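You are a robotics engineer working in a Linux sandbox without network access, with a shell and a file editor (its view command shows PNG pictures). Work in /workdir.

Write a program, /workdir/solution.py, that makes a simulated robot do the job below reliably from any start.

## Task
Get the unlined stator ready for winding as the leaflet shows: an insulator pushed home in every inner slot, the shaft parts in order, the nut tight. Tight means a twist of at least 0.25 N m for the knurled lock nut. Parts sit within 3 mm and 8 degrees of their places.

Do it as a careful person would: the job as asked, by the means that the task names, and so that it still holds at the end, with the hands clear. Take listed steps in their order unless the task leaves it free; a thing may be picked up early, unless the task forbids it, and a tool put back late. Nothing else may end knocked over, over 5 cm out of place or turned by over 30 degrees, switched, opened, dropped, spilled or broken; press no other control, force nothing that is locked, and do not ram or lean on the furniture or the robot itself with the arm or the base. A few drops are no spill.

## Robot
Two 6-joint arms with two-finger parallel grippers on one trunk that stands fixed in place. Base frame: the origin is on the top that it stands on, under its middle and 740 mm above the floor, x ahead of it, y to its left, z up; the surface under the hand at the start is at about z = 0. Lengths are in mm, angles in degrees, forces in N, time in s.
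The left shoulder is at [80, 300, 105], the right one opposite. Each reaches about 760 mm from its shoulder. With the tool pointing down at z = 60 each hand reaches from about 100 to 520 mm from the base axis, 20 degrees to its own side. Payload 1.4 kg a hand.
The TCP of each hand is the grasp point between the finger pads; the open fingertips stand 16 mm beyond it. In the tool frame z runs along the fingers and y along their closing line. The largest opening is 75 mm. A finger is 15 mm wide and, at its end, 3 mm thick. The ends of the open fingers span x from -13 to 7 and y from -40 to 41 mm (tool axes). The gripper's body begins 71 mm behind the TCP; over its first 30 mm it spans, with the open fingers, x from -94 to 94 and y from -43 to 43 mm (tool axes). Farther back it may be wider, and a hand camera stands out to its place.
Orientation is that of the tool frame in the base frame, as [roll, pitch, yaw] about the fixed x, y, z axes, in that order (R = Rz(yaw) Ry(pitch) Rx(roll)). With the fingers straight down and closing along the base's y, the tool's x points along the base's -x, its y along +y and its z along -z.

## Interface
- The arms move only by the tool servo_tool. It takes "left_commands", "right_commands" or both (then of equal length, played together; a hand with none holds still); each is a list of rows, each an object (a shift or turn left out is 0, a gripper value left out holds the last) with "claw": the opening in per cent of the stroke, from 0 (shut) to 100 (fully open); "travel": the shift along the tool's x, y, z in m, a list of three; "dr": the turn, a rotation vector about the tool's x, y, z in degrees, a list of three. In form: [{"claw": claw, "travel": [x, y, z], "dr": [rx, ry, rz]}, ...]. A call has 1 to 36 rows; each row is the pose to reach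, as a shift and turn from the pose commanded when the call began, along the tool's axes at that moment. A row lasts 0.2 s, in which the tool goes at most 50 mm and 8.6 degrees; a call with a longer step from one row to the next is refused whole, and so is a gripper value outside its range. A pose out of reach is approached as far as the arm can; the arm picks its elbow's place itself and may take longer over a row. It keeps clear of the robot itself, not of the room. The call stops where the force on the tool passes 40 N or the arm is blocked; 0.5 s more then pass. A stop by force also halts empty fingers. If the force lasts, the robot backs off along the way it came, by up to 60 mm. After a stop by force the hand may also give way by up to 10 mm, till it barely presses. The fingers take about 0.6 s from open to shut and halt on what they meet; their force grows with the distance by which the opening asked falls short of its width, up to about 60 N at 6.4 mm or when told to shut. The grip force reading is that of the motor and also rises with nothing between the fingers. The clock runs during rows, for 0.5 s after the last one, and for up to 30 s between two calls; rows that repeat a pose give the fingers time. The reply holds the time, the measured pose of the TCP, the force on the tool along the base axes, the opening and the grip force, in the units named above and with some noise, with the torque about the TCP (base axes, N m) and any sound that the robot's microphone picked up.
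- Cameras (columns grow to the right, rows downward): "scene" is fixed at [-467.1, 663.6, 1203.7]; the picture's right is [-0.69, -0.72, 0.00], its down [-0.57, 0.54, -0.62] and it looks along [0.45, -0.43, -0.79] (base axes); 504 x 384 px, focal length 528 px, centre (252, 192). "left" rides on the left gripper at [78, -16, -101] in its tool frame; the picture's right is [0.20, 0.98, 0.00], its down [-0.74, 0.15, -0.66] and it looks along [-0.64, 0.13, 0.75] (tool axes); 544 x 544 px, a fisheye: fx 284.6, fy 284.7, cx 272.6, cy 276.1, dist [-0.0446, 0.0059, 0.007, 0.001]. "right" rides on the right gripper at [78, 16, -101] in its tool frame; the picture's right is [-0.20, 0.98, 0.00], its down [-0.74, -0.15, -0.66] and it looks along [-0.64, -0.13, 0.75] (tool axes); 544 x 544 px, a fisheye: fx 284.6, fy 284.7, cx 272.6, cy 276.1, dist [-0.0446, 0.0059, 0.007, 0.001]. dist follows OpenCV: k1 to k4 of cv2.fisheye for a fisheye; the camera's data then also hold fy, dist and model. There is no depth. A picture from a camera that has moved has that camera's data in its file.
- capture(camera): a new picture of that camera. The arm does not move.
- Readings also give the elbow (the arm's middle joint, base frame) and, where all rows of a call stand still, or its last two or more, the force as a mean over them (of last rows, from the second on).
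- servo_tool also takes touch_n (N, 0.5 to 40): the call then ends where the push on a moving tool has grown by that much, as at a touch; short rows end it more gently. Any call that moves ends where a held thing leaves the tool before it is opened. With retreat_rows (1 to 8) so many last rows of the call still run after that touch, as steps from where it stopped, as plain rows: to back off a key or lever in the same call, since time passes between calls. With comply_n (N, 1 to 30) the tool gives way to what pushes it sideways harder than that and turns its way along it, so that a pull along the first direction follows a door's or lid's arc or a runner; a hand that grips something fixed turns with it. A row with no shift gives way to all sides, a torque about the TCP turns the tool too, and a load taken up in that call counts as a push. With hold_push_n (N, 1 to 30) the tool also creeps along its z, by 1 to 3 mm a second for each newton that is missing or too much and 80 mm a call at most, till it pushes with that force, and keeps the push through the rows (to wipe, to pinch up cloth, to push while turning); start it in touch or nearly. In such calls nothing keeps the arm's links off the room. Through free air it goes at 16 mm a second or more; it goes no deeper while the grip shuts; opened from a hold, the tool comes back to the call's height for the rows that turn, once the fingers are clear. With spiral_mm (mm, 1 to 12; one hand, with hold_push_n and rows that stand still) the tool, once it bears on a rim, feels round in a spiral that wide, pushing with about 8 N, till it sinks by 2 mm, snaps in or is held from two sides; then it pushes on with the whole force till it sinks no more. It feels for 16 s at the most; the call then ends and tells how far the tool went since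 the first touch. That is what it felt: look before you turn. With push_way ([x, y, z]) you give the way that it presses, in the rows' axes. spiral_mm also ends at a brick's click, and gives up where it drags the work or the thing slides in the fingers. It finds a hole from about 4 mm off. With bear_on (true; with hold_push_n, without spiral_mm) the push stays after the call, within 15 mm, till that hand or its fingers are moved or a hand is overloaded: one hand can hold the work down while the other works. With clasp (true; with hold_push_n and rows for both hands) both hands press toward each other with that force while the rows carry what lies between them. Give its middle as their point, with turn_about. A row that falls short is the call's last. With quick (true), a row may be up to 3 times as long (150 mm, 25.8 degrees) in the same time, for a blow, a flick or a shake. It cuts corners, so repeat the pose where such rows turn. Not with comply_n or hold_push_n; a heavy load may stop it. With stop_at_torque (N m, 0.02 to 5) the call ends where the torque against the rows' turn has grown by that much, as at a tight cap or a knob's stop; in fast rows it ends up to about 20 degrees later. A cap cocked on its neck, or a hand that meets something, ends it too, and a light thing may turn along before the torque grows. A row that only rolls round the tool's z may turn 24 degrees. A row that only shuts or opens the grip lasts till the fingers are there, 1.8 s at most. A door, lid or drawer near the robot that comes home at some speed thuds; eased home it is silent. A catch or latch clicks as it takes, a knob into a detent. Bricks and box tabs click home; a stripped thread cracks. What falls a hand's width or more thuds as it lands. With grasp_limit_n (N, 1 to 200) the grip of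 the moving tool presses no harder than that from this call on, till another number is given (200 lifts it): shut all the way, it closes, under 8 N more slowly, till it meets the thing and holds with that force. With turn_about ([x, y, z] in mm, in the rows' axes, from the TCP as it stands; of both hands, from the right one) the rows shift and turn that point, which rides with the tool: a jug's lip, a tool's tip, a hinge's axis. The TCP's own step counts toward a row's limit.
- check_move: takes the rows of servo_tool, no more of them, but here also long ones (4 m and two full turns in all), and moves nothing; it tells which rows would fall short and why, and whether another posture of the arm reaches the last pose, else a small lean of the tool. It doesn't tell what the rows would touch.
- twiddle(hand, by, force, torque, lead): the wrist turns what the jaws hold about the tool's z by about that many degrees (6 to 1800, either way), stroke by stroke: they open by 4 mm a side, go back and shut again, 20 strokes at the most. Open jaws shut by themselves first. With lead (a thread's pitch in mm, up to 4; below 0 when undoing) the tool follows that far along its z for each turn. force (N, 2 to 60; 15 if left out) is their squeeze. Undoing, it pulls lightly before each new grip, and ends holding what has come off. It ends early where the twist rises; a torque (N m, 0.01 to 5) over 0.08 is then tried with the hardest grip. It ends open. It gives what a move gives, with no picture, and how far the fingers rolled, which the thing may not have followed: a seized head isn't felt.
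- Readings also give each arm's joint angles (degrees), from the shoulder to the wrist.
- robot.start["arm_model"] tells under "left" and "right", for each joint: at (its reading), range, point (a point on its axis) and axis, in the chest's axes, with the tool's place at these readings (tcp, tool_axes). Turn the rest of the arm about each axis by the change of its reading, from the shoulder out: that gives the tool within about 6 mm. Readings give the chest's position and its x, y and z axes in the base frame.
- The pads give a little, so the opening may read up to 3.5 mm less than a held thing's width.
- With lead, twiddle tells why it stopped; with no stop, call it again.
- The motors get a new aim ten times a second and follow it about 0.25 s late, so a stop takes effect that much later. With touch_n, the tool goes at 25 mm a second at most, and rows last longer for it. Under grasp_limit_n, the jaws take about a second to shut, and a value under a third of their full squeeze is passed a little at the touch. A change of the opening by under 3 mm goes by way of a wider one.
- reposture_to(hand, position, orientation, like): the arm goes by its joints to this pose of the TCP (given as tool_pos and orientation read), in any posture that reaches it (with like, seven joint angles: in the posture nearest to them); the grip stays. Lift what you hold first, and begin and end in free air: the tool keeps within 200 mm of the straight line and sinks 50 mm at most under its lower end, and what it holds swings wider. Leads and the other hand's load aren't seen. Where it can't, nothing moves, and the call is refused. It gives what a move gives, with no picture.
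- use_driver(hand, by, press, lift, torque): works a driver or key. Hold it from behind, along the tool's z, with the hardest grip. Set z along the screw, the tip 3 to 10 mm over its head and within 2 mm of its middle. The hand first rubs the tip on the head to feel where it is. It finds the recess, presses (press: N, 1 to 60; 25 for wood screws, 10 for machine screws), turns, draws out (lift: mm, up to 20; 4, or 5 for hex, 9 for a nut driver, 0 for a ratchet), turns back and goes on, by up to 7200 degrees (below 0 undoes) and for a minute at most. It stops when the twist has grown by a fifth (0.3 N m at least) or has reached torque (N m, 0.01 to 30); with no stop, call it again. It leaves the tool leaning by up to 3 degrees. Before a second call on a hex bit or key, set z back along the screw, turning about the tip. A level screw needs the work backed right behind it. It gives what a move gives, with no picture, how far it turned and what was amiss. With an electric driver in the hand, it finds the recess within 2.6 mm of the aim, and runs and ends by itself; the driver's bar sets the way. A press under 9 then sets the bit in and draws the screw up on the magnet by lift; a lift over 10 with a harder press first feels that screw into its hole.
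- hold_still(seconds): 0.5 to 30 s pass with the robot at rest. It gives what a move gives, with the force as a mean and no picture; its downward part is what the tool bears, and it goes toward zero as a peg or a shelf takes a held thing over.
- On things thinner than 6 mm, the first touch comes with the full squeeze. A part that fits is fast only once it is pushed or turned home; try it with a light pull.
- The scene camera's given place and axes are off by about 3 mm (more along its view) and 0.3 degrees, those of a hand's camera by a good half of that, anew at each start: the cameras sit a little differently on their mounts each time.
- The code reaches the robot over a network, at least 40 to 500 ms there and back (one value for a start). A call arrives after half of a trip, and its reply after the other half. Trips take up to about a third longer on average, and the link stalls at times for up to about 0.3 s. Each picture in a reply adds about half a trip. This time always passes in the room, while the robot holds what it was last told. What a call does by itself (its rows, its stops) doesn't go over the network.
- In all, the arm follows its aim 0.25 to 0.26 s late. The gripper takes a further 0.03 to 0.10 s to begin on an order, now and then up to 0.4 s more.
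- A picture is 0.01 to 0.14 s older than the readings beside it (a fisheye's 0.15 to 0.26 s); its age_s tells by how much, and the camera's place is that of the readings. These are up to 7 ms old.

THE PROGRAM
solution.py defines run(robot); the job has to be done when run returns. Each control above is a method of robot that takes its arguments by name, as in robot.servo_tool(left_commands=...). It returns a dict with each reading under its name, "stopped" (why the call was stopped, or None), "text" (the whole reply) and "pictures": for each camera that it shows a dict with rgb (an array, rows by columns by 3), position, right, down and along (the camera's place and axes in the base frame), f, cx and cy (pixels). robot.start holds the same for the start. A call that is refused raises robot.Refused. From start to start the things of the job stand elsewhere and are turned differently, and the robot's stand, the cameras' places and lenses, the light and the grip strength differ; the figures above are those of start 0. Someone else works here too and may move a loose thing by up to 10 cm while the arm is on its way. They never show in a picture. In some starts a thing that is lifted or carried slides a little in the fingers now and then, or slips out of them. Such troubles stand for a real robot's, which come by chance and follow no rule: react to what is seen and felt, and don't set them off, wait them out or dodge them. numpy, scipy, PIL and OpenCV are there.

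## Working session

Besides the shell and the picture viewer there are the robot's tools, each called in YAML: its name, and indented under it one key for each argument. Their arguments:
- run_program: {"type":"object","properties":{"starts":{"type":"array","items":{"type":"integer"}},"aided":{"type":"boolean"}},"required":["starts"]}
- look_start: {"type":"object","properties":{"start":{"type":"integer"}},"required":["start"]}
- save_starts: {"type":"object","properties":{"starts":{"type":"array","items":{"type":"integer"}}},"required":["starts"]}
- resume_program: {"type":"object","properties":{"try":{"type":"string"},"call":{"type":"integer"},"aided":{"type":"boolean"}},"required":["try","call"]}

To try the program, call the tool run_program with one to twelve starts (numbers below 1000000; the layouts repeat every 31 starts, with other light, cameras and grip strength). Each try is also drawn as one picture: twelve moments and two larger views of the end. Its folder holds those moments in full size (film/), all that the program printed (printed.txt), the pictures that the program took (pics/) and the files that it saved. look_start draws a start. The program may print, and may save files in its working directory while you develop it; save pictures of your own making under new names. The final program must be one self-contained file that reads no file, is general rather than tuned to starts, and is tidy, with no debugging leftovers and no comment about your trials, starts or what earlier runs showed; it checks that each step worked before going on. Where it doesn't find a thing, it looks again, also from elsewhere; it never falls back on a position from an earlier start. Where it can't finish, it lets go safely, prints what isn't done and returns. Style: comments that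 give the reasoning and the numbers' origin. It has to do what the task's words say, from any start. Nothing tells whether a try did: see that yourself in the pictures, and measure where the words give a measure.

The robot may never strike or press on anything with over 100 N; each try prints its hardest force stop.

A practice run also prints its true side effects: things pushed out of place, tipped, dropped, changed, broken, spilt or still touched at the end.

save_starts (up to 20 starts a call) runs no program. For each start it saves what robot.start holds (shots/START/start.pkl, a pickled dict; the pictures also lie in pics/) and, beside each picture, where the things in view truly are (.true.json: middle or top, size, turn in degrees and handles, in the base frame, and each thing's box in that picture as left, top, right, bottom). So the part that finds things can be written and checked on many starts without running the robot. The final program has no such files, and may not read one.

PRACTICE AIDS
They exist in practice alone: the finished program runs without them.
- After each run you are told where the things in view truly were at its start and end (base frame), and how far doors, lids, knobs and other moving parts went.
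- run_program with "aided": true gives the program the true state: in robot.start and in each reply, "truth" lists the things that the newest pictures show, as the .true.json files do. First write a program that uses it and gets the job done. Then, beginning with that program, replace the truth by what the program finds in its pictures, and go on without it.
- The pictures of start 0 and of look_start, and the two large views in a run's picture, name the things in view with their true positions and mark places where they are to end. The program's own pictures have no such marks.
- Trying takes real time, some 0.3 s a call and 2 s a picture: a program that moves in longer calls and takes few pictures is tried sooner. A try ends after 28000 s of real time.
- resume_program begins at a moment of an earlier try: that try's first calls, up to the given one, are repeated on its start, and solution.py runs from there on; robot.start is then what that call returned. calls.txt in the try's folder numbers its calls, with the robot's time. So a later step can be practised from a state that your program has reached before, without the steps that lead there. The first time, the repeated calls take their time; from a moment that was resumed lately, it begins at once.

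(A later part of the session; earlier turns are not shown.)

```bash
cd /workdir && cat src/i_job.py
```

```text
# --------------------------------------------------------------------- job

# Postures from which a hand's camera sees all of its half of the bench, with the hand over 200 mm up.
SURVEY = np.array([(0, 0, 85, 80, 90, 0), (40, 0, 85, 80, 90, 0), (62, 0, 85, 84, 85, 85), (25, 10, 75, 84, 85, 85),
                   (-15, 10, 75, 84, 85, 85), (-55, 10, 75, 84, 85, 85), (-85, -12, 96, 84, 90, -85),
                   (-45, -12, 96, 84, 90, -85), (-5, -12, 96, 84, 90, -85), (35, -12, 96, 84, 90, -85),
                   (70, -12, 96, 84, 90, -85), (15, -25, 108, 86, 90, 0), (-50, -10, 92, 84, 90, 0)], float)
# Yaw, roll and least pitch of the hand for looking at one place from several sides.
VANTAGES = [(-80, -10, 20), (-60, 12, 15), (0, 0, 40), (0, 0, 18), (60, -12, 15), (80, 10, 20)]


def vantages(arm, point, lowest, kinds=VANTAGES):
    """Postures that have this point in the middle of the picture, with the tool no lower than that."""
    postures, bearing = [], heading(point - shoulder(arm.side))
    for yaw, roll, least in kinds:
        for pitch, distance in itertools.product(range(least, 61, 6), range(125, 300, 20)):
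            R = rot_z(bearing) @ rot_y(-pitch) @ rot_x(roll) @ rot_z(yaw) @ DOWN
            tool = Pose(point - R @ [25, 0, distance], R)
            if tool.p[2] > lowest and distance < 129 + 4 * (pitch - least) and arm.room(arm.solve(tool)) > 3:
                postures.append(arm.solve(tool))
                break
    return postures


class Job:
    def __init__(self, robot):
        self.arms = [Arm(robot, "left"), Arm(robot, "right")]
        self.scene = self.planner = None
        self.arm = self.arms[0]            # the one at work; the other is parked
        self.held = None                   # the step whose part is in the hand
        self.tight = False

    # ---- getting about

    def go(self, goal, rest=2):
        """Take the working arm, with what it holds, clear of everything to these joint angles."""
        way = None if goal is None else route(self.arm, goal, self.scene.obstacles(), self.held and self.held.load)
        if way is None:
            raise Mishap(f"the {self.arm.name} hand has no clear way")
        self.arm.travel(way, rest)

    def change_to(self, arm):
        if arm is not self.arm:
            self.go(PARK, 0)
            self.arm = arm

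    # ---- looking

    def survey(self):
        """Find the stator, learn the arms' errors from how it shows, and find all the parts."""
        stator, sightings, views = None, [], []

        def sweep(arm, postures):
            nonlocal stator
            for angles in postures:
                arm.travel([angles], 2)
                views.append(arm.look())
                found = search_stator(views[-1], stator)
                if found is not None:
                    stator = found
                    sightings.append(Sighting(views[-1], stator))
            arm.travel([PARK])

        # Straight up at first, then pitched outward, as the wrist can't stay upright any higher.
        for arm in self.arms:
            up = [raised(arm, arm.tool, height) for height in (25, 55, 85)]
            arm.travel(up + [PARK] * (arm is not self.arm))
        for arm in self.arms:
            sweep(arm, SURVEY)
        if stator is None:
            raise Mishap("the stator is nowhere to be seen")
        for arm in self.arms:
            stator = calibrate(self.arms, stator, sightings)
            if norm((stator.p - shoulder(arm.side))[:2]) < 680:
                sweep(arm, vantages(arm, stator.p + CORE_TOP * UP, 200))
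        self.scene = Scene(calibrate(self.arms, stator, sightings))
        # An arm that has hardly seen the stator is still degrees out, and is left parked.
        self.arms = [arm for arm in self.arms if sum(s.arm is arm for s in sightings) >= 4]
        log('sightings', [sum(s.arm is arm for s in sightings) for arm in self.arms], 'stator', self.scene.stator.p)  #DBG
        if not self.arms:
            raise Mishap("the stator shows in too few pictures")
        self.arm, self.planner = self.arms[0], Planner(self.scene, self.arms)
        views = [view for view in views if view.arm in self.arms]
        for view in views:
            view.pose = view.stance.camera(view.arm.model)
        self.scene.map_bench(views)
        self.scene.search(views)

    def look_round(self, point):
        """Look from several sides at the bench round a point, for what has moved or is missing."""
        self.arm.claw, views = 75.0, []
        for angles in vantages(self.arm, point * [1, 1, 0], 105, VANTAGES[1::2]):
            if route(self.arm, angles, self.scene.obstacles()) is not None:
                self.go(angles)
                views.append(self.arm.look())
        self.scene.update(views)

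    def look_everywhere(self):
        views = []
        for arm in sorted(self.arms, key=lambda arm: arm is not self.arm):
            self.change_to(arm)
            arm.claw = 75.0
            self.go(PARK, 0)
            for angles in SURVEY:
                arm.travel([angles], 2)
                views.append(arm.look())
        self.scene.update(views)

    def sight_stator(self, view):
        """Lock a view on the stator. Gives the map from the scene to the arm's own reckoning there."""
        reckoned = view.pose
        if not lock_on_stator(view, self.scene.stator):
            raise Mishap("the stator doesn't show where it was")
        log('lock', len(view.eyelets[0]), (reckoned * view.pose.inv()).out(self.scene.stator.p + CORE_TOP * UP) - self.scene.stator.p - CORE_TOP * UP)  #DBG
        return reckoned * view.pose.inv()

    def sight_load(self, view):
        """See how the part sits in the jaws: they centre it, but it may have slid or swung between them."""
        step, shape = self.held, self.held.thing.shape
        tool = view.pose * view.arm.model.seat.inv()
        part, (x, y, z), still = tool * step.tool.inv(), tool.R.T, np.zeros(3)
        # Its distance from the camera hardly shows in a picture, and is left as the grasp gave it.
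        across = np.cross(y, part.out(shape.middle) - view.pose.p)
        ways = [np.r_[across / norm(across), still], np.r_[0.6 * y, still], np.r_[still, 2.5 * y]]
        log('prior', pose_miss(step.grasp.tool * tool.inv() * part, Pose([0, 0, 0])))  #DBG
        spy(view, shape, part, 'prior')  #DBG
        match, part = refine(view, shape, part, np.array(ways), tool.out(PINCH), cost=0.004, least=0.2)
        log('in hand', match, pose_miss(step.grasp.tool * tool.inv() * part, Pose([0, 0, 0])))  #DBG
        spy(view, shape, part, 'hand')  #DBG
        if shape is PLATE:
            turn, clarity = notch_turn(view, part)
            log('notches', turn, clarity)  #DBG
            part = turned(part, turn * (clarity > 0.3))
        step.tool = part.inv() * tool

    # ---- taking and putting down

    def pick(self, step):
        """Take the step's part, unless a close look shows that it has to be planned anew."""
        arm, thing, grasp, shape = step.arm, step.thing, step.grasp, step.thing.shape
        self.change_to(arm)
        cloud = self.scene.obstacles(thing)
        tool = self.planner.on_bench((arm, grasp), shape, thing.pose, thing.floor, cloud)[1]
        arm.claw = grasp.opening
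        self.go(overlook(arm, tool, grasp.opening, cloud))
        before, view = thing.pose, arm.look()
        seen = self.scene.confirm(thing, view)
        spy(view, shape, thing.pose, 'pick')  #DBG
        log('close look', seen, pose_miss(thing.pose, before))  #DBG
        if not seen:
            self.scene.things.remove(thing)
            self.look_round(thing.middle)
            return
        tool, way_out = thing.pose * before.inv() * tool, self.planner.way_out(shape, thing.pose, thing.floor)
        shift, turn = thing.pose.apart(before)
        if shift > 10 or turn > 20 or self.planner.ease(arm, [tool, tool.moved(way_out)], grasp.opening, cloud, 0.5, 0.5) is None:
            return
        if arm.tool.apart(tool)[1] > 8:
            self.go(raised(arm, tool, 35), 0)
        arm.settle(tool, 0.7 * way_out, 1.4)
        arm.grip(0, grasp_limit_n=25 if shape is INSULATOR else 40)
        log('width', arm.opening, grasp.width)  #DBG
        # The pads give, so the opening reads up to 3.5 mm less than the width.
        if not -4.5 < arm.opening - grasp.width < 2.0:
            arm.grip(grasp.opening)
            raise Mishap(f"the jaws didn't close on the {shape.name}")
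        self.scene.things.remove(thing)
        # The part is held as far off as the hand stood, except across the jaws, which centre it.
        off = tool.inv() * arm.tool
        self.held, step.tool = step, grasp.tool * Pose(off.p * [1, 0, 1], off.R)
        arm.burden = WEIGHTS[shape]
        arm.shift(way_out, 5)

    def let_go(self, opening):
        self.held, self.arm.burden = None, 0.0
        self.arm.grip(opening)

    def put_down(self):
        """Set the part on the bench, level, for another grasp."""
        arm, step, shape = self.arm, self.held, self.held.thing.shape
        tool = self.planner.on_bench((arm, step.grasp), shape, step.target, 0.0, self.scene.obstacles())[1]
        part = tool * step.grasp.tool.inv()
        self.go(raised(arm, tool, 30))
        self.sight_load(arm.look())
        tool = part * step.tool
        arm.settle(tool.moved(4 * UP), 10 * UP, 2.0)
        arm.press([tool.moved(2 * UP), tool, tool, tool], [0 * UP, 0 * UP, -UP, -2 * UP], step.tool.into([0, 0, 0]))
        part = arm.tool * step.tool.inv()
        log('put down', pose_miss(part, tool * step.tool.inv()))  #DBG
        arm.press([tool], [0 * UP], PINCH)
        self.let_go(step.grasp.opening)
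        step.thing.pose, step.thing.floor = shape.resting(step.target.R if shape is INSULATOR else tool.R @ step.tool.R.T, part.out(shape.middle), 0.0), 0.0
        self.scene.things.append(step.thing)
        arm.shift(24 * UP)

    # ---- fitting

    def bear(self, parts, forces, rest=1):
        """Lead the held part through these poses with these forces on its foot. Gives where it gets to."""
        step = self.held
        self.arm.press([part * step.tool for part in parts], forces, step.tool.into([-4, 0, 0]), rest)
        return self.arm.tool * step.tool.inv()

    def feel_in(self, mouth):
        """Dip the tilted part's toe in, slide it along till it is caught, and bring the part upright.

        This finds a hole that is 2 mm off, with forces of 2 N at the most. Gives how deep the part is.
        """
        shape = self.held.thing.shape
        ahead, dip = (-mouth.R[:, 0], 4.0) if shape is INSULATOR else (mouth.R[:, 0], 3.0)
        self.arm.settle(tilted(shape, mouth, TILT, SLIDE, -2) * self.held.tool, 10 * UP, 1.1)
        ways = [(TILT, SLIDE, depth) for depth in (0, dip - 1.5, dip)] + [(TILT, slide, dip) for slide in (4, 2, 0.5, 0.5)] \
            + [(tilt, 0.3, dip) for tilt in (8, 5, 2, 0, 0)]
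        forces = [0 * UP, 0 * UP, -UP] + [push * ahead - UP for push in (0.3, 0.6, 1, 1.5)] + [ahead - 2 * UP] * 5
        part = self.bear([tilted(shape, mouth, *way) for way in ways], forces)
        log('upright', pose_miss(mouth.inv() * part, Pose([0, 0, 0])))  #DBG
        return mouth.p[2] - part.p[2]

    def line_slot(self):
        arm, step, k = self.arm, self.held, self.held.target
        self.go(arm.solve(self.scene.slot(k).moved(HOVER * UP) * step.tool))
        view = arm.look()
        slot = self.sight_stator(view) * self.scene.slot(k)
        self.sight_load(view)
        depth = self.feel_in(slot)
        if depth < 5:
            # The narrow end is caught, so a turn about it brings the wide end over the slot.
            toe = Pose([-TEARDROP_LENGTH, 0, 0])
            wiggle = [(turned(slot * toe, yaw) * toe.inv()).moved(-6 * UP) for yaw in (0, 3, 6, 8, 5, 2, 0, -3, -6, -8, -5, -2, 0)]
            depth = slot.p[2] - self.bear(wiggle, [-2 * UP] * len(wiggle)).p[2]
            log('wiggled', depth)  #DBG
        if depth > 4:
            part = self.bear([slot.moved(-down * UP) for down in (7, 9, INSERT_DEPTH, INSERT_DEPTH)], [-UP] * 4)
            depth = slot.p[2] - part.p[2]
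            log('down', pose_miss(slot.inv() * part, Pose([0, 0, 0])))  #DBG
        if depth < INSERT_DEPTH - 3:
            raise Mishap(f"the insulator didn't go into slot {k}")
        self.let_go(22)
        self.scene.lined.add(k)
        arm.shift(16 * UP)
        self.push_home(slot, step.grasp.tool.R)

    def push_home(self, slot, axes):
        """Press on the cuff with the fingertips, held a little apart so that they bear on its two flanks."""
        arm, tip = self.arm, min(FINGERTIP, key=lambda tip: tip @ axes[2])
        home = slot * Pose([-6, 0, INSULATOR.height - BODY_LENGTH] - axes @ tip, axes)
        arm.claw = 4.0
        arm.follow(arm.line(arm.tool, home.moved(18 * UP), 8), 2)
        arm.press([home.moved(h * UP) for h in (14, 10, 6, 3, 0, 0, 0, 0)], [-f * UP for f in (0, 0, 0, 0, 1, 3, 6, 8)], tip)
        left = arm.tool.p[2] - home.p[2]
        log('pushed', pose_miss(home.inv() * arm.tool, Pose([0, 0, 0]))[:3], 'left', left)  #DBG
        arm.follow(arm.line(home, home.moved(24 * UP), 8))

    def thread(self):
        """Put a shaft part over the shaft's top and lead it down to its seat."""
        arm, step, shape = self.arm, self.held, self.held.thing.shape
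        costs = self.planner.on_shaft(arm, step.tool, shape, np.arange(SLOTS) * SLOT_STEP)
        if not costs:
            raise Mishap(f"the {shape.name} can't be threaded on with this grasp")
        self.turn = min(costs, key=costs.get)
        top = turned(self.scene.stator, self.turn).moved(SHAFT_TOP * UP)
        self.go(arm.solve(top.moved(20 * UP) * step.tool))
        view = arm.look()
        top = self.sight_stator(view) * top
        self.sight_load(view)
        if shape is NUT:
            return self.screw_on(top)
        depth = self.feel_in(top)
        travel = SHAFT_TOP - self.scene.seat(shape).p[2]
        while depth < travel - 1.0:
            aim = min(travel, depth + 12)
            part = self.bear([top.moved(-down * UP) for down in np.linspace(depth, aim, 5)[1:]], [-UP] * 4, 2)
            log('lower', aim, pose_miss(top.inv() * part, Pose([0, 0, 0])))  #DBG
            if top.p[2] - part.p[2] < aim - 1.5:
                stir = [1.5 * polar(1.0, angle) - 2 * UP for angle in range(0, 720, 60)] + [-2 * UP]
                part = self.bear([part.moved(-UP)] * len(stir), stir)
                log('stir', pose_miss(top.inv() * part, Pose([0, 0, 0])))  #DBG
            if top.p[2] - part.p[2] < depth + 1:
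                break
            depth = top.p[2] - part.p[2]
        if depth < travel - 2.5:
            arm.shift((depth + 10) * UP)
            raise Mishap(f"the {shape.name} didn't go down the shaft")
        self.let_go(step.grasp.width + 3)
        self.scene.stack.append(shape)
        arm.shift((travel + 10) * UP, 10)

    def screw_on(self, top):
        raise SystemExit  #DBG

    # ---- the whole

    def done(self, shape):
        return len(self.scene.lined) == SLOTS if shape is INSULATOR else shape in self.scene.stack

    def advance(self, shape):
        if self.held is None:
            checkpoint(self)  #DBG
            if not any(thing.shape is shape for thing in self.scene.things):
                self.look_everywhere()
            step = self.planner.next_step(shape, self.arm)
            if step is None:
                raise Mishap(f"no {shape.name} is within reach")
            log_step(self, step)  #DBG
            step.thing.failures += 1
            self.planner.failed[step.thing, (step.arm, step.grasp)] += 0.5
            self.pick(step)
        if self.held is not None:
            self.held.tries += 1
            if isinstance(self.held.target, Pose):
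                self.put_down()
            elif shape is INSULATOR:
                self.line_slot()
            else:
                self.thread()

    def recover(self):
        arm = self.arm
        if self.held is not None and arm.opening < self.held.grasp.width - 6:
            place = arm.tool.p
            self.let_go(30)
            self.look_round(place)
        else:
            arm.shift(20 * UP)

    def work(self):
        for shape in [INSULATOR] + SHAFT_PARTS:
            mishaps = 0
            while not self.done(shape):
                try:
                    self.advance(shape)
                except Mishap as mishap:
                    print(mishap)
                    mishaps += 1
                    if mishaps > 5:
                        raise
                    self.recover()
```

```bash
cd /workdir && cat src/h_plan.py
```

```text
# ---------------------------------------------------------------- planning

FINGERTIP = block((-9, 4), (0,), (16,))
# An arm's own shoulder and upper arm, which turn with its first two joints.
HOUSING = np.r_[block((56,), range(-48, 49, 12), range(-55, 41, 12)), block(range(-20, 56, 12), (-48, 48), (-20, 10, 40))]
UPPER_ARM = block((36,), (-32, -16, 0, 16, 32), range(20, 270, 12))
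PARKED_ARM = column(62, -100, 300, 10)
TILT, SLIDE = 11.0, 6.0                         # how a part is tilted and set off as it feels for its hole
INSERT_DEPTH = 10.0                             # deeper, the fingertips would be among the other cuffs
HOVER = 35.0                                    # from here the camera sees a held part over the shaft's top
NUT_GRIP_LEVEL = 156.0                          # fingertips here hold the nut over all of its way down


def turned(pose, yaw):
    return pose * Pose([0, 0, 0], rot_z(yaw))


def clearance(arm, angles, opening, cloud, load=None):
    """The least gap in mm between the hand, with its load, and these points, its own arm or the bench.

    The fingertips themselves may come down to the bench.
    """
    tool, body = arm.place(angles), hand(arm.side, round(opening))
    if norm((tool.p - shoulder(arm.side))[:2]) < 280:
        own = np.r_[HOUSING, UPPER_ARM @ rot_y(angles[1]).T + [20, 0, 0]]
        cloud = np.r_[cloud, Pose(shoulder(arm.side), rot_z(-arm.side * angles[0])).out(own)]
    if norm((tool.p - shoulder(-arm.side))[:2]) < 320:
        cloud = np.r_[cloud, PARKED_ARM + shoulder(-arm.side)]
    points = tool.into(cloud)
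    points = points[(abs(points - [5, 0, -75]) < [135, 95, 155]).all(1)]
    bench = tool.out(body.corners[body.corners[:, 2] < 10])[:, 2].min()
    return min(body.gap(points), bench, 99.0 if load is None else load.gap(points))


def raised(arm, tool, height):
    """Joint angles that put the tool this much higher, pitched outward as far as the reach asks."""
    out = heading(tool.p - shoulder(arm.side))
    for pitch in [0] + list(range(3, 60, 3)):
        for pulled_in in (0, 1.5 * pitch):
            R = rot_z(out) @ rot_y(-pitch) @ rot_z(-out) @ tool.R
            angles = arm.solve(Pose(tool.p + height * UP - polar(pulled_in, out), R))
            if arm.room(angles) > 1:
                return angles
    return None


def overlook(arm, tool, opening, cloud):
    """Joint angles over a grasp from which the camera looks down on the part, as steeply as there is room."""
    lean = math.degrees(math.asin(-tool.R[2, 0]))
    for back in np.arange(lean - 10, 0, -8):
        angles = raised(arm, tool * Pose(PINCH, rot_y(back)) * Pose(-PINCH), 45)
        if angles is not None and clearance(arm, angles, opening, cloud) > 12:
            return angles
    return raised(arm, tool, 45)


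def route(arm, goal, cloud, load=None):
    """Corners of a way to these joint angles that keeps well clear of all, or None.

    The hand goes up from where it is, across, and down; the lowest such way with room is taken.
    """
    start, opening = arm.angles, max(arm.opening, arm.claw)
    lowest = FINGERTIP if load is None else load.corners

    def gap(angles):
        return min(clearance(arm, angles, opening, cloud, load), arm.place(angles).out(lowest)[:, 2].min())

    def climb(angles, level):
        tool = arm.place(angles)
        count = math.ceil((level - tool.p[2]) / 50)
        steps = [raised(arm, tool, (level - tool.p[2]) * (i + 1) / count) for i in range(count)]
        return [angles] + [step for step in steps if step is not None]

    def shortfall(corners, need):
        return max([need - gap(q) for a, b in zip(corners, corners[1:]) for q in arm.between(a, b, 14, 5)], default=0)

    best = 9.0, None
    ends = [min(12.0, gap(angles) - 1) for angles in (start, goal)]
    for level in (0, 110, 150, 205, 245):
        up, down = climb(start, level), climb(goal, level)[::-1]
        tight = max(shortfall(up, ends[0]), shortfall(down, ends[1]), 0)
        middle = (up[-1] + down[0]) / 2
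        for across in ([], [np.r_[middle[0], PARK[1:4], middle[4:]]]):
            # The arm trails its command and cuts corners by up to 15 mm.
            short = max(2 * tight, shortfall([up[-1]] + across + [down[0]], 20.0 if level else max(12.0, min(ends))) / 2)
            if short < best[0]:
                best = short, up[1:] + across + down
            if short <= 0:
                return best[1]
    return best[1]


class Grasp:
    """A way to hold a part: the tool's pose in the part's frame, with what the jaws then span."""

    def __init__(self, shape, rest, yaw, lean, point, cost, fits=False, tip_height=None):
        """For the part resting with these axes, pinch this point of it with the hand turned by yaw and
        leaning to its camera's side. Only a grasp that fits leaves the part free to go to its place."""
        R, point = rot_z(yaw) @ rot_y(-lean) @ DOWN, rest @ point
        if tip_height is not None:
            point[2] = (shape.corners @ rest[2]).min() + tip_height - ((FINGERTIP - PINCH) @ R[2]).min()
        across = shape.corners @ rest.T @ R[:, 1]
        point += R[:, 1] * ((across.max() + across.min()) / 2 - point @ R[:, 1])
        self.tool = Pose([0, 0, 0], rest.T) * Pose(point - R @ PINCH, R)
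        self.width, self.cost, self.fits = np.ptp(across), cost, fits
        self.opening = min(75.0, self.width + 17)


@functools.cache
def grasps(shape):
    level, found = np.eye(3), []
    if shape is INSULATOR:
        # By the wide end of the cuff. On the near side of the stator the wrist can't bring the camera
        # toward the shaft, and the broad backs of the fingers need a lean of 34 degrees to clear it.
        for yaw, twist, lean in itertools.product((0, 180), (0, 13, -13), (10, 0, 18, 34)):
            found.append(Grasp(shape, level, yaw + twist, lean, [0, 0, 28.5], 0.02 * (abs(lean - 10) + abs(twist)), True))
        for yaw, lean in itertools.product((90, 270, 65, 115, 245, 295), (0, 20, 34)):
            found.append(Grasp(shape, level, yaw, lean, [-4.4, 0, 27], 0.5 + 0.02 * (lean + abs(yaw % 180 - 90))))
    else:
        # The guard is held high, so that the fingertips stay above the cuffs until it is centred.
        tip_height = 5.5 if shape is GUARD else max(2.0, shape.height - 13)
        for lean in (12, 20, 28, 0, 36):
            found.append(Grasp(shape, level, 0, lean, [0, 0, 0], 0.02 * abs(lean - 12), True, tip_height))
    for rest in shape.rests[1:4]:
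        cuff = heading(rest[:, 2]) + 180
        # Leaning by 42.5 degrees the camera just clears the bench, and so do the fingers' backs
        # once the part has been turned upright.
        found.append(Grasp(shape, rest, cuff, 42.5, [shape.middle[0], 0, max(shape.height - 6, shape.middle[2])], 0.5, tip_height=0.5))
        for turn, lean in itertools.product((0, 180, 90, 270), (0, 25)):
            found.append(Grasp(shape, rest, cuff + turn, lean, shape.middle, 0.5 + 0.02 * lean + turn % 180 / 180, tip_height=1.0))
    return found


def twins(shape, pose):
    """The poses in which a part looks the same as in this one."""
    if shape is INSULATOR:
        return [pose]
    ends = [Pose([0, 0, 0])] + [Pose(shape.height * UP, rot_x(180))] * int(pose.R[2, 2] < 0.9)
    return [pose * end * Pose([0, 0, 0], rot_z(k * SLOT_STEP)) for end in ends for k in range(SLOTS)]


def tilted(shape, mouth, tilt, slide, depth):
    """A part at the mouth of its slot or at the shaft's top, with its toe down and this deep, and drawn
    back by slide from what the toe is to meet. The toe is an insulator's narrow end, or a bore's edge."""
    toe, back = (-14.8, 1) if shape is INSULATOR else (-SHAFT_RADIUS, -0.5)
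    R = rot_y(-tilt)
    return mouth * Pose([toe + back * slide, 0, -depth] - R @ [toe, 0, 0], R)


class Step:
    """Take a thing with this arm and grasp to a slot (its number), the shaft (None) or a pose on the bench."""

    def __init__(self, thing, arm, grasp, target):
        self.thing, self.arm, self.grasp, self.target = thing, arm, grasp, target
        self.tool, self.tries = grasp.tool, 0          # the tool in the part's frame, as last seen

    @property
    def load(self):
        """A box round the held part, in the tool frame."""
        corners = self.thing.shape.corners
        return Solids([self.tool.into(block(*zip(corners.min(0), corners.max(0))))])


class Planner:
    """Chooses arm, grasp and slot. A hold is a pair of arm and grasp; costs are small where all has room."""

    def __init__(self, scene, arms):
        self.scene, self.arms = scene, arms
        self.tables, self.failed = {}, collections.Counter()

    def ease(self, arm, tools, opening, cloud, room=4.0, gap=2.5):
        """The cost of going through these tool poses, or None if the arm can't."""
        postures = []
        for tool in tools:
            postures.append(arm.solve(tool))
            if arm.room(postures[-1]) < room:
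                return None
        gaps = []
        for angles in postures:
            gaps.append(clearance(arm, angles, opening, cloud))
            if gaps[-1] < gap:
                return None
        return 0.2 * max(0.0, 10 - min(gaps)) + 0.03 * max(0.0, 15 - min(map(arm.room, postures)))

    def way_out(self, shape, pose, floor):
        """The first part of the lift: straight up, but aslant from under the stator's rim."""
        off = pose.out(shape.middle) - self.scene.stator.p
        under = floor == 0 and norm(off[:2]) < CORE_RADIUS + shape.radius + 14
        return 24 * UP + polar(16.0 * under, heading(off))

    def on_bench(self, hold, shape, pose, floor, cloud, room=3.0, gap=2.5):
        """The cheapest way for a hold to take up or put down a resting part, as (cost, tool), or None."""
        (arm, grasp), options = hold, []
        for twin in twins(shape, pose):
            tool = twin * grasp.tool
            # The jaws have to close level, on a hand that leans by 45 degrees at most.
            if abs(tool.R[2, 1]) < 0.09 and tool.R[2, 2] < -0.7 and tool.out(FINGERTIP)[:, 2].min() > floor - 1:
                cost = self.ease(arm, [tool, tool.moved(self.way_out(shape, pose, floor))], grasp.opening, cloud, room, gap)
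                if cost is not None:
                    options.append((cost + grasp.cost + arm.doubt, tool))
        return min(options, key=lambda option: option[0], default=None)

    def in_slot(self, arm, tool_in_part, k, room=2.0, gap=3.0):
        slot = self.scene.slot(k)
        parts = [tilted(INSULATOR, slot, *way) for way in ((TILT, 0, 3), (0, 0, INSERT_DEPTH + 2), (TILT, SLIDE, -12), (0, 0, -HOVER))]
        parts += [slot * Pose([0, 0, 0], rot_z(turn)) for turn in (-7, 7)]
        return self.ease(arm, [part * tool_in_part for part in parts], 22, self.scene.fixtures(), room, gap)

    def on_shaft(self, arm, tool_in_part, shape, turns):
        """The cost of threading a part on the shaft, for each of these turns that works."""
        seat, cloud, costs = self.scene.seat(shape), self.scene.fixtures(), {}
        for turn in turns:
            part = seat * Pose([0, 0, 0], rot_z(turn))
            tools = [part.moved((z - seat.p[2]) * UP) * tool_in_part for z in (SHAFT_TOP + 20, SHAFT_TOP - 8, seat.p[2])]
            cost = self.ease(arm, tools, 2 * shape.radius + 4, cloud, 2.0, 2.0)
            if cost is not None:
                costs[turn] = cost
        return costs

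    def stroke(self, arm, tool_in_part, level):
        """The longest run of turns about the shaft, clockwise and 6 degrees apart, that a hand on the nut
        can go through with the nut's foot at that level. A nearly straight elbow (14 degrees) is too slack."""
        cloud, runs = self.scene.fixtures(), [[]]
        behind = heading(shoulder(arm.side) - self.scene.stator.p) - heading(self.scene.stator.R[:, 0])
        for turn in behind - np.arange(0, 360, 6.0):
            tool = turned(self.scene.stator, turn).moved(level * UP) * tool_in_part
            if self.ease(arm, [tool], 48, cloud, 4.0) is not None and arm.solve(tool)[2] > 42:
                runs[-1].append(turn)
            else:
                runs.append([])
        return max(runs, key=len)

    def nut_hold(self, last_arm):
        """The arm, the grasp and the turns that give the longest strokes on the nut."""
        options = []
        for arm, lean in itertools.product(self.arms, (8, 14, 20, 28, 36)):
            tool = Grasp(NUT, np.eye(3), 0, lean, [0, 0, 0], 0, tip_height=0.0).tool
            turns = self.stroke(arm, tool, NUT_GRIP_LEVEL)
            options.append((len(turns) - 0.15 * lean + 2 * (arm is last_arm), arm, tool, turns))
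        return max(options, key=lambda option: option[0])[1:]

    def goals(self, shape):
        """For each hold that can bring such a part to its place, the cost for each place."""
        key = shape, tuple(np.round(self.scene.stator.p / 6))
        if key not in self.tables:
            table = {}
            for arm, grasp in itertools.product(self.arms, grasps(shape)):
                if grasp.fits and shape is INSULATOR:
                    costs = {k: self.in_slot(arm, grasp.tool, k) for k in range(SLOTS)}
                    table[arm, grasp] = {k: cost for k, cost in costs.items() if cost is not None}
                elif grasp.fits:
                    costs = self.on_shaft(arm, grasp.tool, shape, np.arange(SLOTS) * SLOT_STEP)
                    # The nut needs room for its strokes, too.
                    table[arm, grasp] = {None: min(costs.values()) + (8 if shape is NUT else 1) / len(costs)} if costs else {}
            self.tables[key] = table
        table = {hold: {k: cost + hold[0].doubt + 0.7 * self.failed[hold, k] for k, cost in costs.items() if k not in self.scene.lined}
                 for hold, costs in self.tables[key].items()}
        return {hold: costs for hold, costs in table.items() if costs}

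    def pickups(self, thing, holds):
        cloud = self.scene.obstacles(thing)
        ways = {hold: self.on_bench(hold, thing.shape, thing.pose, thing.floor, cloud) for hold in holds}
        return {hold: way[0] + self.failed[thing, hold] for hold, way in ways.items() if way is not None}

    def direct(self, things, last_arm):
        """The best step that brings one of these things straight to its place, or None.

        Things and places are matched as a whole, so that few are left for which a regrasp is needed.
        """
        goals = self.goals(things[0].shape)
        places = list({k for costs in goals.values() for k in costs})
        none = 20.0
        costs, holds = np.full((len(things), len(places)), none), {}
        for i, thing in enumerate(things):
            for hold, cost in self.pickups(thing, goals).items():
                for j, k in enumerate(places):
                    if cost + goals[hold].get(k, none) < costs[i, j]:
                        costs[i, j], holds[i, j] = cost + goals[hold][k], hold
        pairs = [pair for pair in zip(*linear_sum_assignment(costs)) if pair in holds]
        if not pairs:
            return None
        i, j = min(pairs, key=lambda pair: costs[pair] + 1.5 * (holds[pair][0] is not last_arm) + 2 * things[pair[0]].failures)
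        return Step(things[i], *holds[i, j], places[j])

    def stages(self, thing, upright_only=False):
        """Poses on free spots of the bench in which the thing can wait for another grasp."""
        shape = thing.shape
        rests = [np.eye(3)] + [thing.pose.R] * int(not thing.upright and not upright_only)
        return [shape.resting(rot_z(yaw) @ R, spot, 0.0) for spot in self.scene.free_spots(thing) for R in rests
                for yaw in range(0, 360 if shape is INSULATOR or R[2, 2] < 0.9 else 1, 30)]

    def relay(self, thing):
        """The first step of the shortest chain of regrasps that ends with the thing in its place, or None."""
        goals, stages, cloud = self.goals(thing.shape), self.stages(thing), self.scene.obstacles(thing)
        holds = list(itertools.product(self.arms, grasps(thing.shape)))

        @functools.cache
        def cost_at(hold, stage):
            way = self.on_bench(hold, thing.shape, stage, 0.0, cloud, 8.0, 5.0)
            return math.inf if way is None else way[0]

        def cheapest(options):
            return min(options, key=lambda option: option[0], default=(math.inf, None))

        in_hand = {hold: (cost, None) for hold, cost in self.pickups(thing, holds).items()}
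        for _ in range(3):
            put_down = {stage: cheapest((cost + cost_at(hold, stage), first or Step(thing, *hold, stage))
                                        for hold, (cost, first) in in_hand.items()) for stage in stages}
            put_down = {stage: option for stage, option in put_down.items() if option[0] < math.inf}
            cost, first = cheapest((cost + cost_at(hold, stage) + min(goals[hold].values()), first)
                                   for stage, (cost, first) in put_down.items() for hold in goals)
            if cost < math.inf:
                return first
            in_hand = {hold: cheapest((cost + cost_at(hold, stage), first) for stage, (cost, first) in put_down.items())
                       for hold in holds}
            in_hand = {hold: option for hold, option in in_hand.items() if option[0] < math.inf}
        return None

    def next_step(self, shape, last_arm):
        things = sorted((t for t in self.scene.things if t.shape is shape), key=lambda t: (t.failures, not t.upright))
        step = self.direct(things, last_arm) if things else None
        for thing in things:
            step = step or self.relay(thing)
        return step
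```

```bash
cd /workdir && cat src/e_arm.py src/a_geometry.py
```

```text
# -------------------------------------------------------------------- arms

PINCH = np.array([-3.0, 0.0, 11.0])    # the middle of the pads near their tips, in the tool frame
# Friction holds a moving joint this far behind its command (measured from the readings).
FRICTION_LAG = np.array([0.25, 0.6, 0.5, 0.45, 0.5, 0.4])
# What may be wrong with an arm's readings, with the usual value and the spread of each, as fitted
# to hand-camera pictures: joint offsets, play in the gears, sag per N m of weight, the camera's
# seat (mm, degrees), and the shift and tilt of the whole arm.
OFFSET, PLAY, SAG, SEAT, FOOT = slice(0, 6), slice(6, 12), slice(12, 18), slice(18, 24), slice(24, 29)
USUAL_ERROR = np.r_[[0, 0.25, 0.15, 0, 0, 0], [0.1, 0.04, 0.01, 0.01, 0.06, 0.01],
                    [0, 0.04, 0, 0.34, 0.76, 0], [0, 0, 0, 0, 0, 0], [0, 0, 0.5, -0.1, -0.55]]
ERROR_SPREAD = np.r_[[0.5, 0.4, 0.3, 3.0, 2.2, 2.5], [0.04] * 6, [0.01, 0.03, 0.04, 0.15, 0.15, 0.01],
                     [1.8, 1.6, 1.8, 0.15, 0.15, 0.15], [0.9, 1.1, 1.1, 0.2, 0.25]]
# In this posture the errors turn the tool but hardly shift it, as if the arms were zeroed there.
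HOME = np.array([0.5, 25.1, 74.5, 81.0, 89.3, 0.5])
PARK = np.array([-60.0, -10, 92, 82, 90, 0])               # high up, and swung out to the arm's own side
STIFFNESS = np.radians([80.0, 80, 80, 10, 10, 10])           # N m for each degree off the command
# Joints that hardly turn in a short approach are wound up by this much first, so that
# their friction always acts the same way.
WIND_UP = np.array([1.0, 0.8, 0, 0, 1.5, 2.0])
LINK_WEIGHTS = np.array([14.0, 10.0, 4.5, 4.0, 8.0])        # N, rough: the sag factors absorb the scale


class Mishap(Exception):
    """Something didn't go as planned; the text says what."""


def weight_torques(side, q):
    """The torque of the arm's own weight on each joint, in N m."""
    tool, points, axes = chain(side, q)
    middles = np.r_[(points[1:4] + points[2:5]) / 2, points[4] + np.outer([20, 80], tool.R[:, 2])]
    levers = np.array([LINK_WEIGHTS[max(j - 1, 0):] @ (middles[max(j - 1, 0):] - points[j]) for j in range(6)])
    return (axes[:, 1] * levers[:, 0] - axes[:, 0] * levers[:, 1]) / 1000


class Stance:
    """An arm's joint readings, with the way that each joint last went."""

    def __init__(self, side, q, way):
        self.side, self.q, self.way, self.torques = side, q, way.copy(), weight_torques(side, q)

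    def angles(self, model):
        errors = model.errors
        return self.q + errors[OFFSET] - errors[PLAY] * self.way + errors[SAG] * self.torques

    def camera(self, model):
        return model.foot * forward(self.side, self.angles(model)) * model.seat


class ArmModel:
    """One guess at an arm's reading errors, with the frames that follow from it."""

    def __init__(self, side, errors):
        self.errors, self.seat = errors, camera_mount(side).nudged(errors[SEAT])
        foot = np.r_[errors[FOOT], 0] - [0, 0, 0, 0, errors[OFFSET][1], 0]
        true_home = forward(side, Stance(side, HOME, np.zeros(6)).angles(self))
        self.foot = Pose(forward(side, HOME).p).nudged(foot) * Pose(-true_home.p)


class Arm:
    """Moves one arm in true coordinates, making up for its reading errors and its friction."""

    def __init__(self, robot, name):
        self.robot, self.name, self.side = robot, name, 1 if name == "left" else -1
        self.model = ArmModel(self.side, USUAL_ERROR)
        self.way = np.zeros(6)
        self.read(robot.start)
        self.command = self.q.copy()       # as joint readings; the robot never reports it
        self.trim = np.zeros(6)            # what the last careful approach had to add to the command
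        self.adrift = False                # whether a stop has left the command uncertain
        self.burden = 0.0                  # the weight of what the hand carries, in N
        self.claw = 75.0                   # the opening asked for
        self.doubt = 0.0                   # what the planner adds to the cost of using this arm

    def read(self, reply):
        value = lambda key: np.array(reply[f"{self.name}_{key}"], float)
        R = Rotation.from_euler("xyz", value("orientation"), degrees=True).as_matrix()
        q = inverse(self.side, Pose(value("tool_pos"), R))
        self.q = np.delete(value("joint angles"), 2) if q is None else q
        self.force, self.torque = value("ft_force"), value("wrist_torque")
        self.opening, self.reply = float(value("grip_width")), reply

    @property
    def angles(self):
        return Stance(self.side, self.q, self.way).angles(self.model)

    @property
    def tool(self):
        return self.place(self.angles)

    def place(self, angles):
        return self.model.foot * forward(self.side, angles)

    def solve(self, pose):
        return inverse(self.side, self.model.foot.inv() * pose)

    def reading_for(self, angles):
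        """What the motors read at these true angles, the play aside."""
        return angles - self.model.errors[OFFSET] - self.model.errors[SAG] * weight_torques(self.side, angles)

    def springs(self, angles, point):
        """How far each joint's command must lead it for each N and each N m exerted at this point of the tool."""
        tool, joints, axes = chain(self.side, angles)
        return np.c_[np.cross(axes, (tool.out(point) - joints) / 1000), axes] / STIFFNESS[:, None]

    def room(self, angles):
        return -180.0 if angles is None else joint_room(angles - self.model.errors[OFFSET])

    def look(self):
        picture = self.robot.capture(camera=self.name)["pictures"][self.name]
        u, _, v = np.linalg.svd(np.array([picture[k] for k in ("right", "down", "along")]).T)
        q = inverse(self.side, Pose(picture["position"], u @ v) * camera_mount(self.side).inv())
        self.q = self.q if q is None else q
        return View(picture, self, Stance(self.side, self.q, self.way))

    def send(self, commands, **options):
        """Play these joint commands as rows."""
        for first in range(0, len(commands), 36):
            origin, rows = forward(self.side, self.command).inv(), []
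            for command in commands[first:first + 36]:
                step = origin * forward(self.side, command)
                rows.append({"travel": (step.p / 1000).tolist(), "dr": to_rotvec(step.R).tolist(),
                             "claw": float(np.clip(self.claw / 0.75, 0, 100))})
            self.read(self.robot.servo_tool(**{f"{self.name}_commands": rows}, **options))
            self.command = command
            trouble = self.reply["stopped"] or next((key for key in self.reply if "out of reach" in key), None)
            if trouble:
                # The robot now takes about the pose that it has reached as its command.
                self.command, self.adrift = self.q.copy(), True
                raise Mishap(f"the {self.name} arm stopped: {trouble}")

    def follow(self, path, rest=0, **options):
        """Go through these true joint angles, a row each, and rest for some rows at the last."""
        if any(self.room(angles) < -2 for angles in path):
            raise Mishap(f"the {self.name} arm can't reach that far")
        commands, turned = [], self.angles
        for angles in path:
            moved = abs(angles - turned) > 0.15
            self.way = np.where(moved, np.sign(angles - turned), self.way)
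            turned = np.where(moved, angles, turned)
            command = self.reading_for(angles) + (FRICTION_LAG + self.model.errors[PLAY]) * self.way + self.trim \
                + self.springs(angles, PINCH)[:, 2] * self.burden
            commands.append(np.clip(command, JOINT_LOW + 0.3, JOINT_HIGH - 0.3))
        self.send(self.within_row_limits(commands) + commands[-1:] * rest, **options)

    def within_row_limits(self, commands):
        rows = [self.command]
        for command in commands:
            last = rows[-1]
            shift, turn = forward(self.side, last).apart(forward(self.side, command))
            count = max(1, math.ceil(shift / 44), math.ceil(turn / 8))
            rows += [last + (command - last) * (i + 1) / count for i in range(count)]
        return rows[1:]

    def line(self, start, goal, step):
        """Joint angles along a straight line of the tool, in steps of that many mm."""
        shift, turn = start.apart(goal)
        count = max(1, math.ceil(shift / step), math.ceil(turn / 7))
        return [self.solve(start.toward(goal, (i + 1) / count)) for i in range(count)]

    def between(self, a, b, shift, turn):
        """Joint angles from a, which is left out, to b, in steps that shift and turn the tool about so far."""
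        poses = [forward(self.side, a + (b - a) * t) for t in np.linspace(0, 1, 5)]
        count = max(1, math.ceil(4 * max(max(np.divide(p.apart(q), (shift, turn))) for p, q in zip(poses, poses[1:]))))
        return [a + (b - a) * (i + 1) / count for i in range(count)]

    def travel(self, corners, rest=0):
        """Go by the joints through these corners."""
        legs = zip([self.angles] + corners, corners)
        self.follow([angles for a, b in legs for angles in self.between(a, b, 40, 7.5)], rest)

    def shift(self, by, step=6.0):
        self.follow(self.line(self.tool, self.tool.moved(by), step))

    def settle(self, goal, back, within):
        """Bring the tool to this pose from a little way back. Friction scatters each approach by a
        millimetre or so; after a larger miss it is made again, with part of the miss made up for."""
        start, aim, trim = goal.moved(back), self.solve(goal), self.trim
        if min(self.room(aim), self.room(self.solve(start))) < 0:
            raise Mishap(f"the {self.name} arm can't reach that far")
        wound = self.solve(start)
        wound += WIND_UP * np.where(wound < aim - 0.1, -1, 1) * (abs(wound - aim) < 1.0)
        for _ in range(5):
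            self.follow(self.line(self.tool, start, 15)[:-1] + [wound] * 2 + self.line(start, goal, 4), 2)
            miss, off = aim - self.angles, self.tool.p - goal.p
            log('settle', norm(off), miss, self.trim)  #DBG
            if self.adrift:
                self.command, self.adrift = self.command - miss, False
            else:
                self.trim = np.clip(self.trim + miss * (0.6 if norm(off) > within else 0.2), -1, 1)
            if norm(off) < within:
                return
            within += 0.15
        if norm(off) > 4:
            self.trim = trim
            raise Mishap(f"something is in the {self.name} hand's way")

    def press(self, tools, loads, point, rest=1, **options):
        """Go through these tool poses, with the springs of the joints stretched so far that the tool
        bears on what it meets with these loads: a force (N) at this point of it, then a torque (N m)."""
        path = [self.solve(tool) for tool in tools]
        if any(angles is None for angles in path):
            raise Mishap(f"the {self.name} arm can't reach that far")
        self.follow([angles + self.springs(angles, point)[:, :len(load)] @ load for angles, load in zip(path, loads)],
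                    rest, **options)

    def grip(self, opening, **options):
        """Work the jaws, with the command set where the arm is, as it creeps toward any other."""
        self.claw = opening
        self.send([self.q + self.trim + self.springs(self.q, PINCH)[:, 2] * self.burden], **options)


import collections
import functools
import itertools
import math

import cv2
import numpy as np
from scipy.optimize import least_squares, linear_sum_assignment
from scipy.spatial import ConvexHull
from scipy.spatial.transform import Rotation

# Lengths are in mm and angles in degrees throughout.

# ---------------------------------------------------------------- geometry

UP = np.array([0.0, 0.0, 1.0])
DOWN = np.diag([-1.0, 1.0, -1.0])      # tool axes with the fingers straight down


def rot_x(a):
    c, s = math.cos(math.radians(a)), math.sin(math.radians(a))
    return np.array([[1, 0, 0], [0, c, -s], [0, s, c]])


def rot_y(a):
    c, s = math.cos(math.radians(a)), math.sin(math.radians(a))
    return np.array([[c, 0, s], [0, 1, 0], [-s, 0, c]])


def rot_z(a):
    c, s = math.cos(math.radians(a)), math.sin(math.radians(a))
    return np.array([[c, -s, 0], [s, c, 0], [0, 0, 1]])


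def from_rotvec(v):
    return cv2.Rodrigues(np.radians(np.asarray(v, float)))[0]


def to_rotvec(R):
    return Rotation.from_matrix(R).as_rotvec(degrees=True)


def norm(v):
    return float(np.linalg.norm(v))


def wrap(a, period=360.0):
    return (a + period / 2) % period - period / 2


def heading(v):
    return math.degrees(math.atan2(v[1], v[0]))


def polar(radius, angle):
    a = np.radians(angle)
    return np.stack([radius * np.cos(a), radius * np.sin(a), 0 * a * radius], -1)


class Pose:
    """A rigid frame: place p and axes R (as columns)."""

    def __init__(self, p, R=np.eye(3)):
        self.p, self.R = np.array(p, float), R

    def __mul__(self, other):
        return Pose(self.p + self.R @ other.p, self.R @ other.R)

    def inv(self):
        return Pose(-self.R.T @ self.p, self.R.T)

    def out(self, points):
        """Points given in this frame, in the parent frame."""
        return np.asarray(points, float) @ self.R.T + self.p

    def into(self, points):
        return (np.asarray(points, float) - self.p) @ self.R

    def moved(self, shift):
        return Pose(self.p + shift, self.R)

    def nudged(self, x):
        """Shifted by x[:3] and turned about its own origin by the rotation vector x[3:]."""
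        return Pose(self.p + x[:3], from_rotvec(x[3:6]) @ self.R)

    def toward(self, other, t):
        turn = from_rotvec(t * to_rotvec(other.R @ self.R.T))
        return Pose(self.p + t * (other.p - self.p), turn @ self.R)

    def apart(self, other):
        return norm(self.p - other.p), norm(to_rotvec(self.R @ other.R.T))


# -------------------------------------------------------------- kinematics
# Link lengths and joint ranges are those of robot.start["arm_model"], taken at the
# readings (0, 0, 90, 0, 90, 0). The two arms mirror each other; side is +1 for the left.

JOINT_LOW = np.array([-148.0, -88, 2, -88, 2, -118])
JOINT_HIGH = np.array([173.0, 118, 175, 88, 178, 118])
FLANGE = np.array([[0, 0, 1.0], [0, 1, 0], [-1, 0, 0]])


def shoulder(side):
    return np.array([60.0, 300.0 * side, 105.0])


def chain(side, q):
    """The tool's pose, a point on each joint's axis, and the axes."""
    R1 = rot_z(-side * q[0])
    p2 = shoulder(side) + 20 * R1[:, 0]
    p3 = p2 + 264 * (R1 @ rot_y(q[1]))[:, 2]
    p4 = p3 + R1 @ rot_y(q[1] + q[2] - 90) @ [245, 0, 60]
    R4 = R1 @ rot_y(q[1] + q[2] + q[3] - 90)
    p5 = p4 + 74 * R4[:, 0]
    R5 = R4 @ rot_z(side * (q[4] - 90))
    R6 = R5 @ rot_x(-side * q[5])
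    axes = [-side * UP, R1[:, 1], R1[:, 1], R1[:, 1], side * R4[:, 2], -side * R5[:, 0]]
    return (Pose(p5 + R6 @ [166.3, 0, -44], R6 @ FLANGE),
            np.array([shoulder(side), p2, p3, p4, p5, p5]), np.array(axes))


def forward(side, q):
    return chain(side, q)[0]


def inverse(side, pose):
    """Joint angles (elbow up) for a tool pose, or None if it lies too far off."""
    wrist = pose.p - 166.3 * pose.R[:, 2] - 44 * pose.R[:, 0] - shoulder(side)
    azimuth = heading(wrist)
    M = rot_z(-azimuth) @ pose.R @ FLANGE.T
    pitch = wrap(heading([M[0, 0], -M[2, 0]]) - 90) + 90
    sway = math.degrees(math.asin(max(-1.0, min(1.0, M[1, 0]))))
    M = rot_z(-sway) @ rot_y(-pitch) @ M
    r = math.hypot(wrist[0], wrist[1]) - 20 - 74 * math.cos(math.radians(pitch))
    z = wrist[2] + 74 * math.sin(math.radians(pitch))
    span = math.hypot(r, z)
    cosine = (264 ** 2 + span ** 2 - 245 ** 2 - 60 ** 2) / (2 * 264 * span)
    if abs(cosine) > 1:
        return None
    q2 = math.atan2(r, z) - math.acos(cosine)
    forearm = heading([r - 264 * math.sin(q2), 264 * math.cos(q2) - z]) + heading([245, 60])
    q2 = math.degrees(q2)
    return np.array([-side * azimuth, q2, forearm - q2 + 90, pitch - forearm,
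                     90 + side * sway, -side * heading([M[1, 1], M[2, 1]])])


def joint_room(q):
    """Degrees left before the nearest end of a joint's range."""
    return -180.0 if q is None else float(min((q - JOINT_LOW).min(), (JOINT_HIGH - q).min()))


def camera_mount(side):
    """The hand camera in the tool frame, as specified."""
    u, _, v = np.linalg.svd([[0.2030 * side, -0.7385, -0.6430],
                             [0.9792, 0.1535 * side, 0.1328 * side],
                             [0.0, -0.6566, 0.7543]])
    return Pose([78.0, -16.0 * side, -101.0], u @ v)
```

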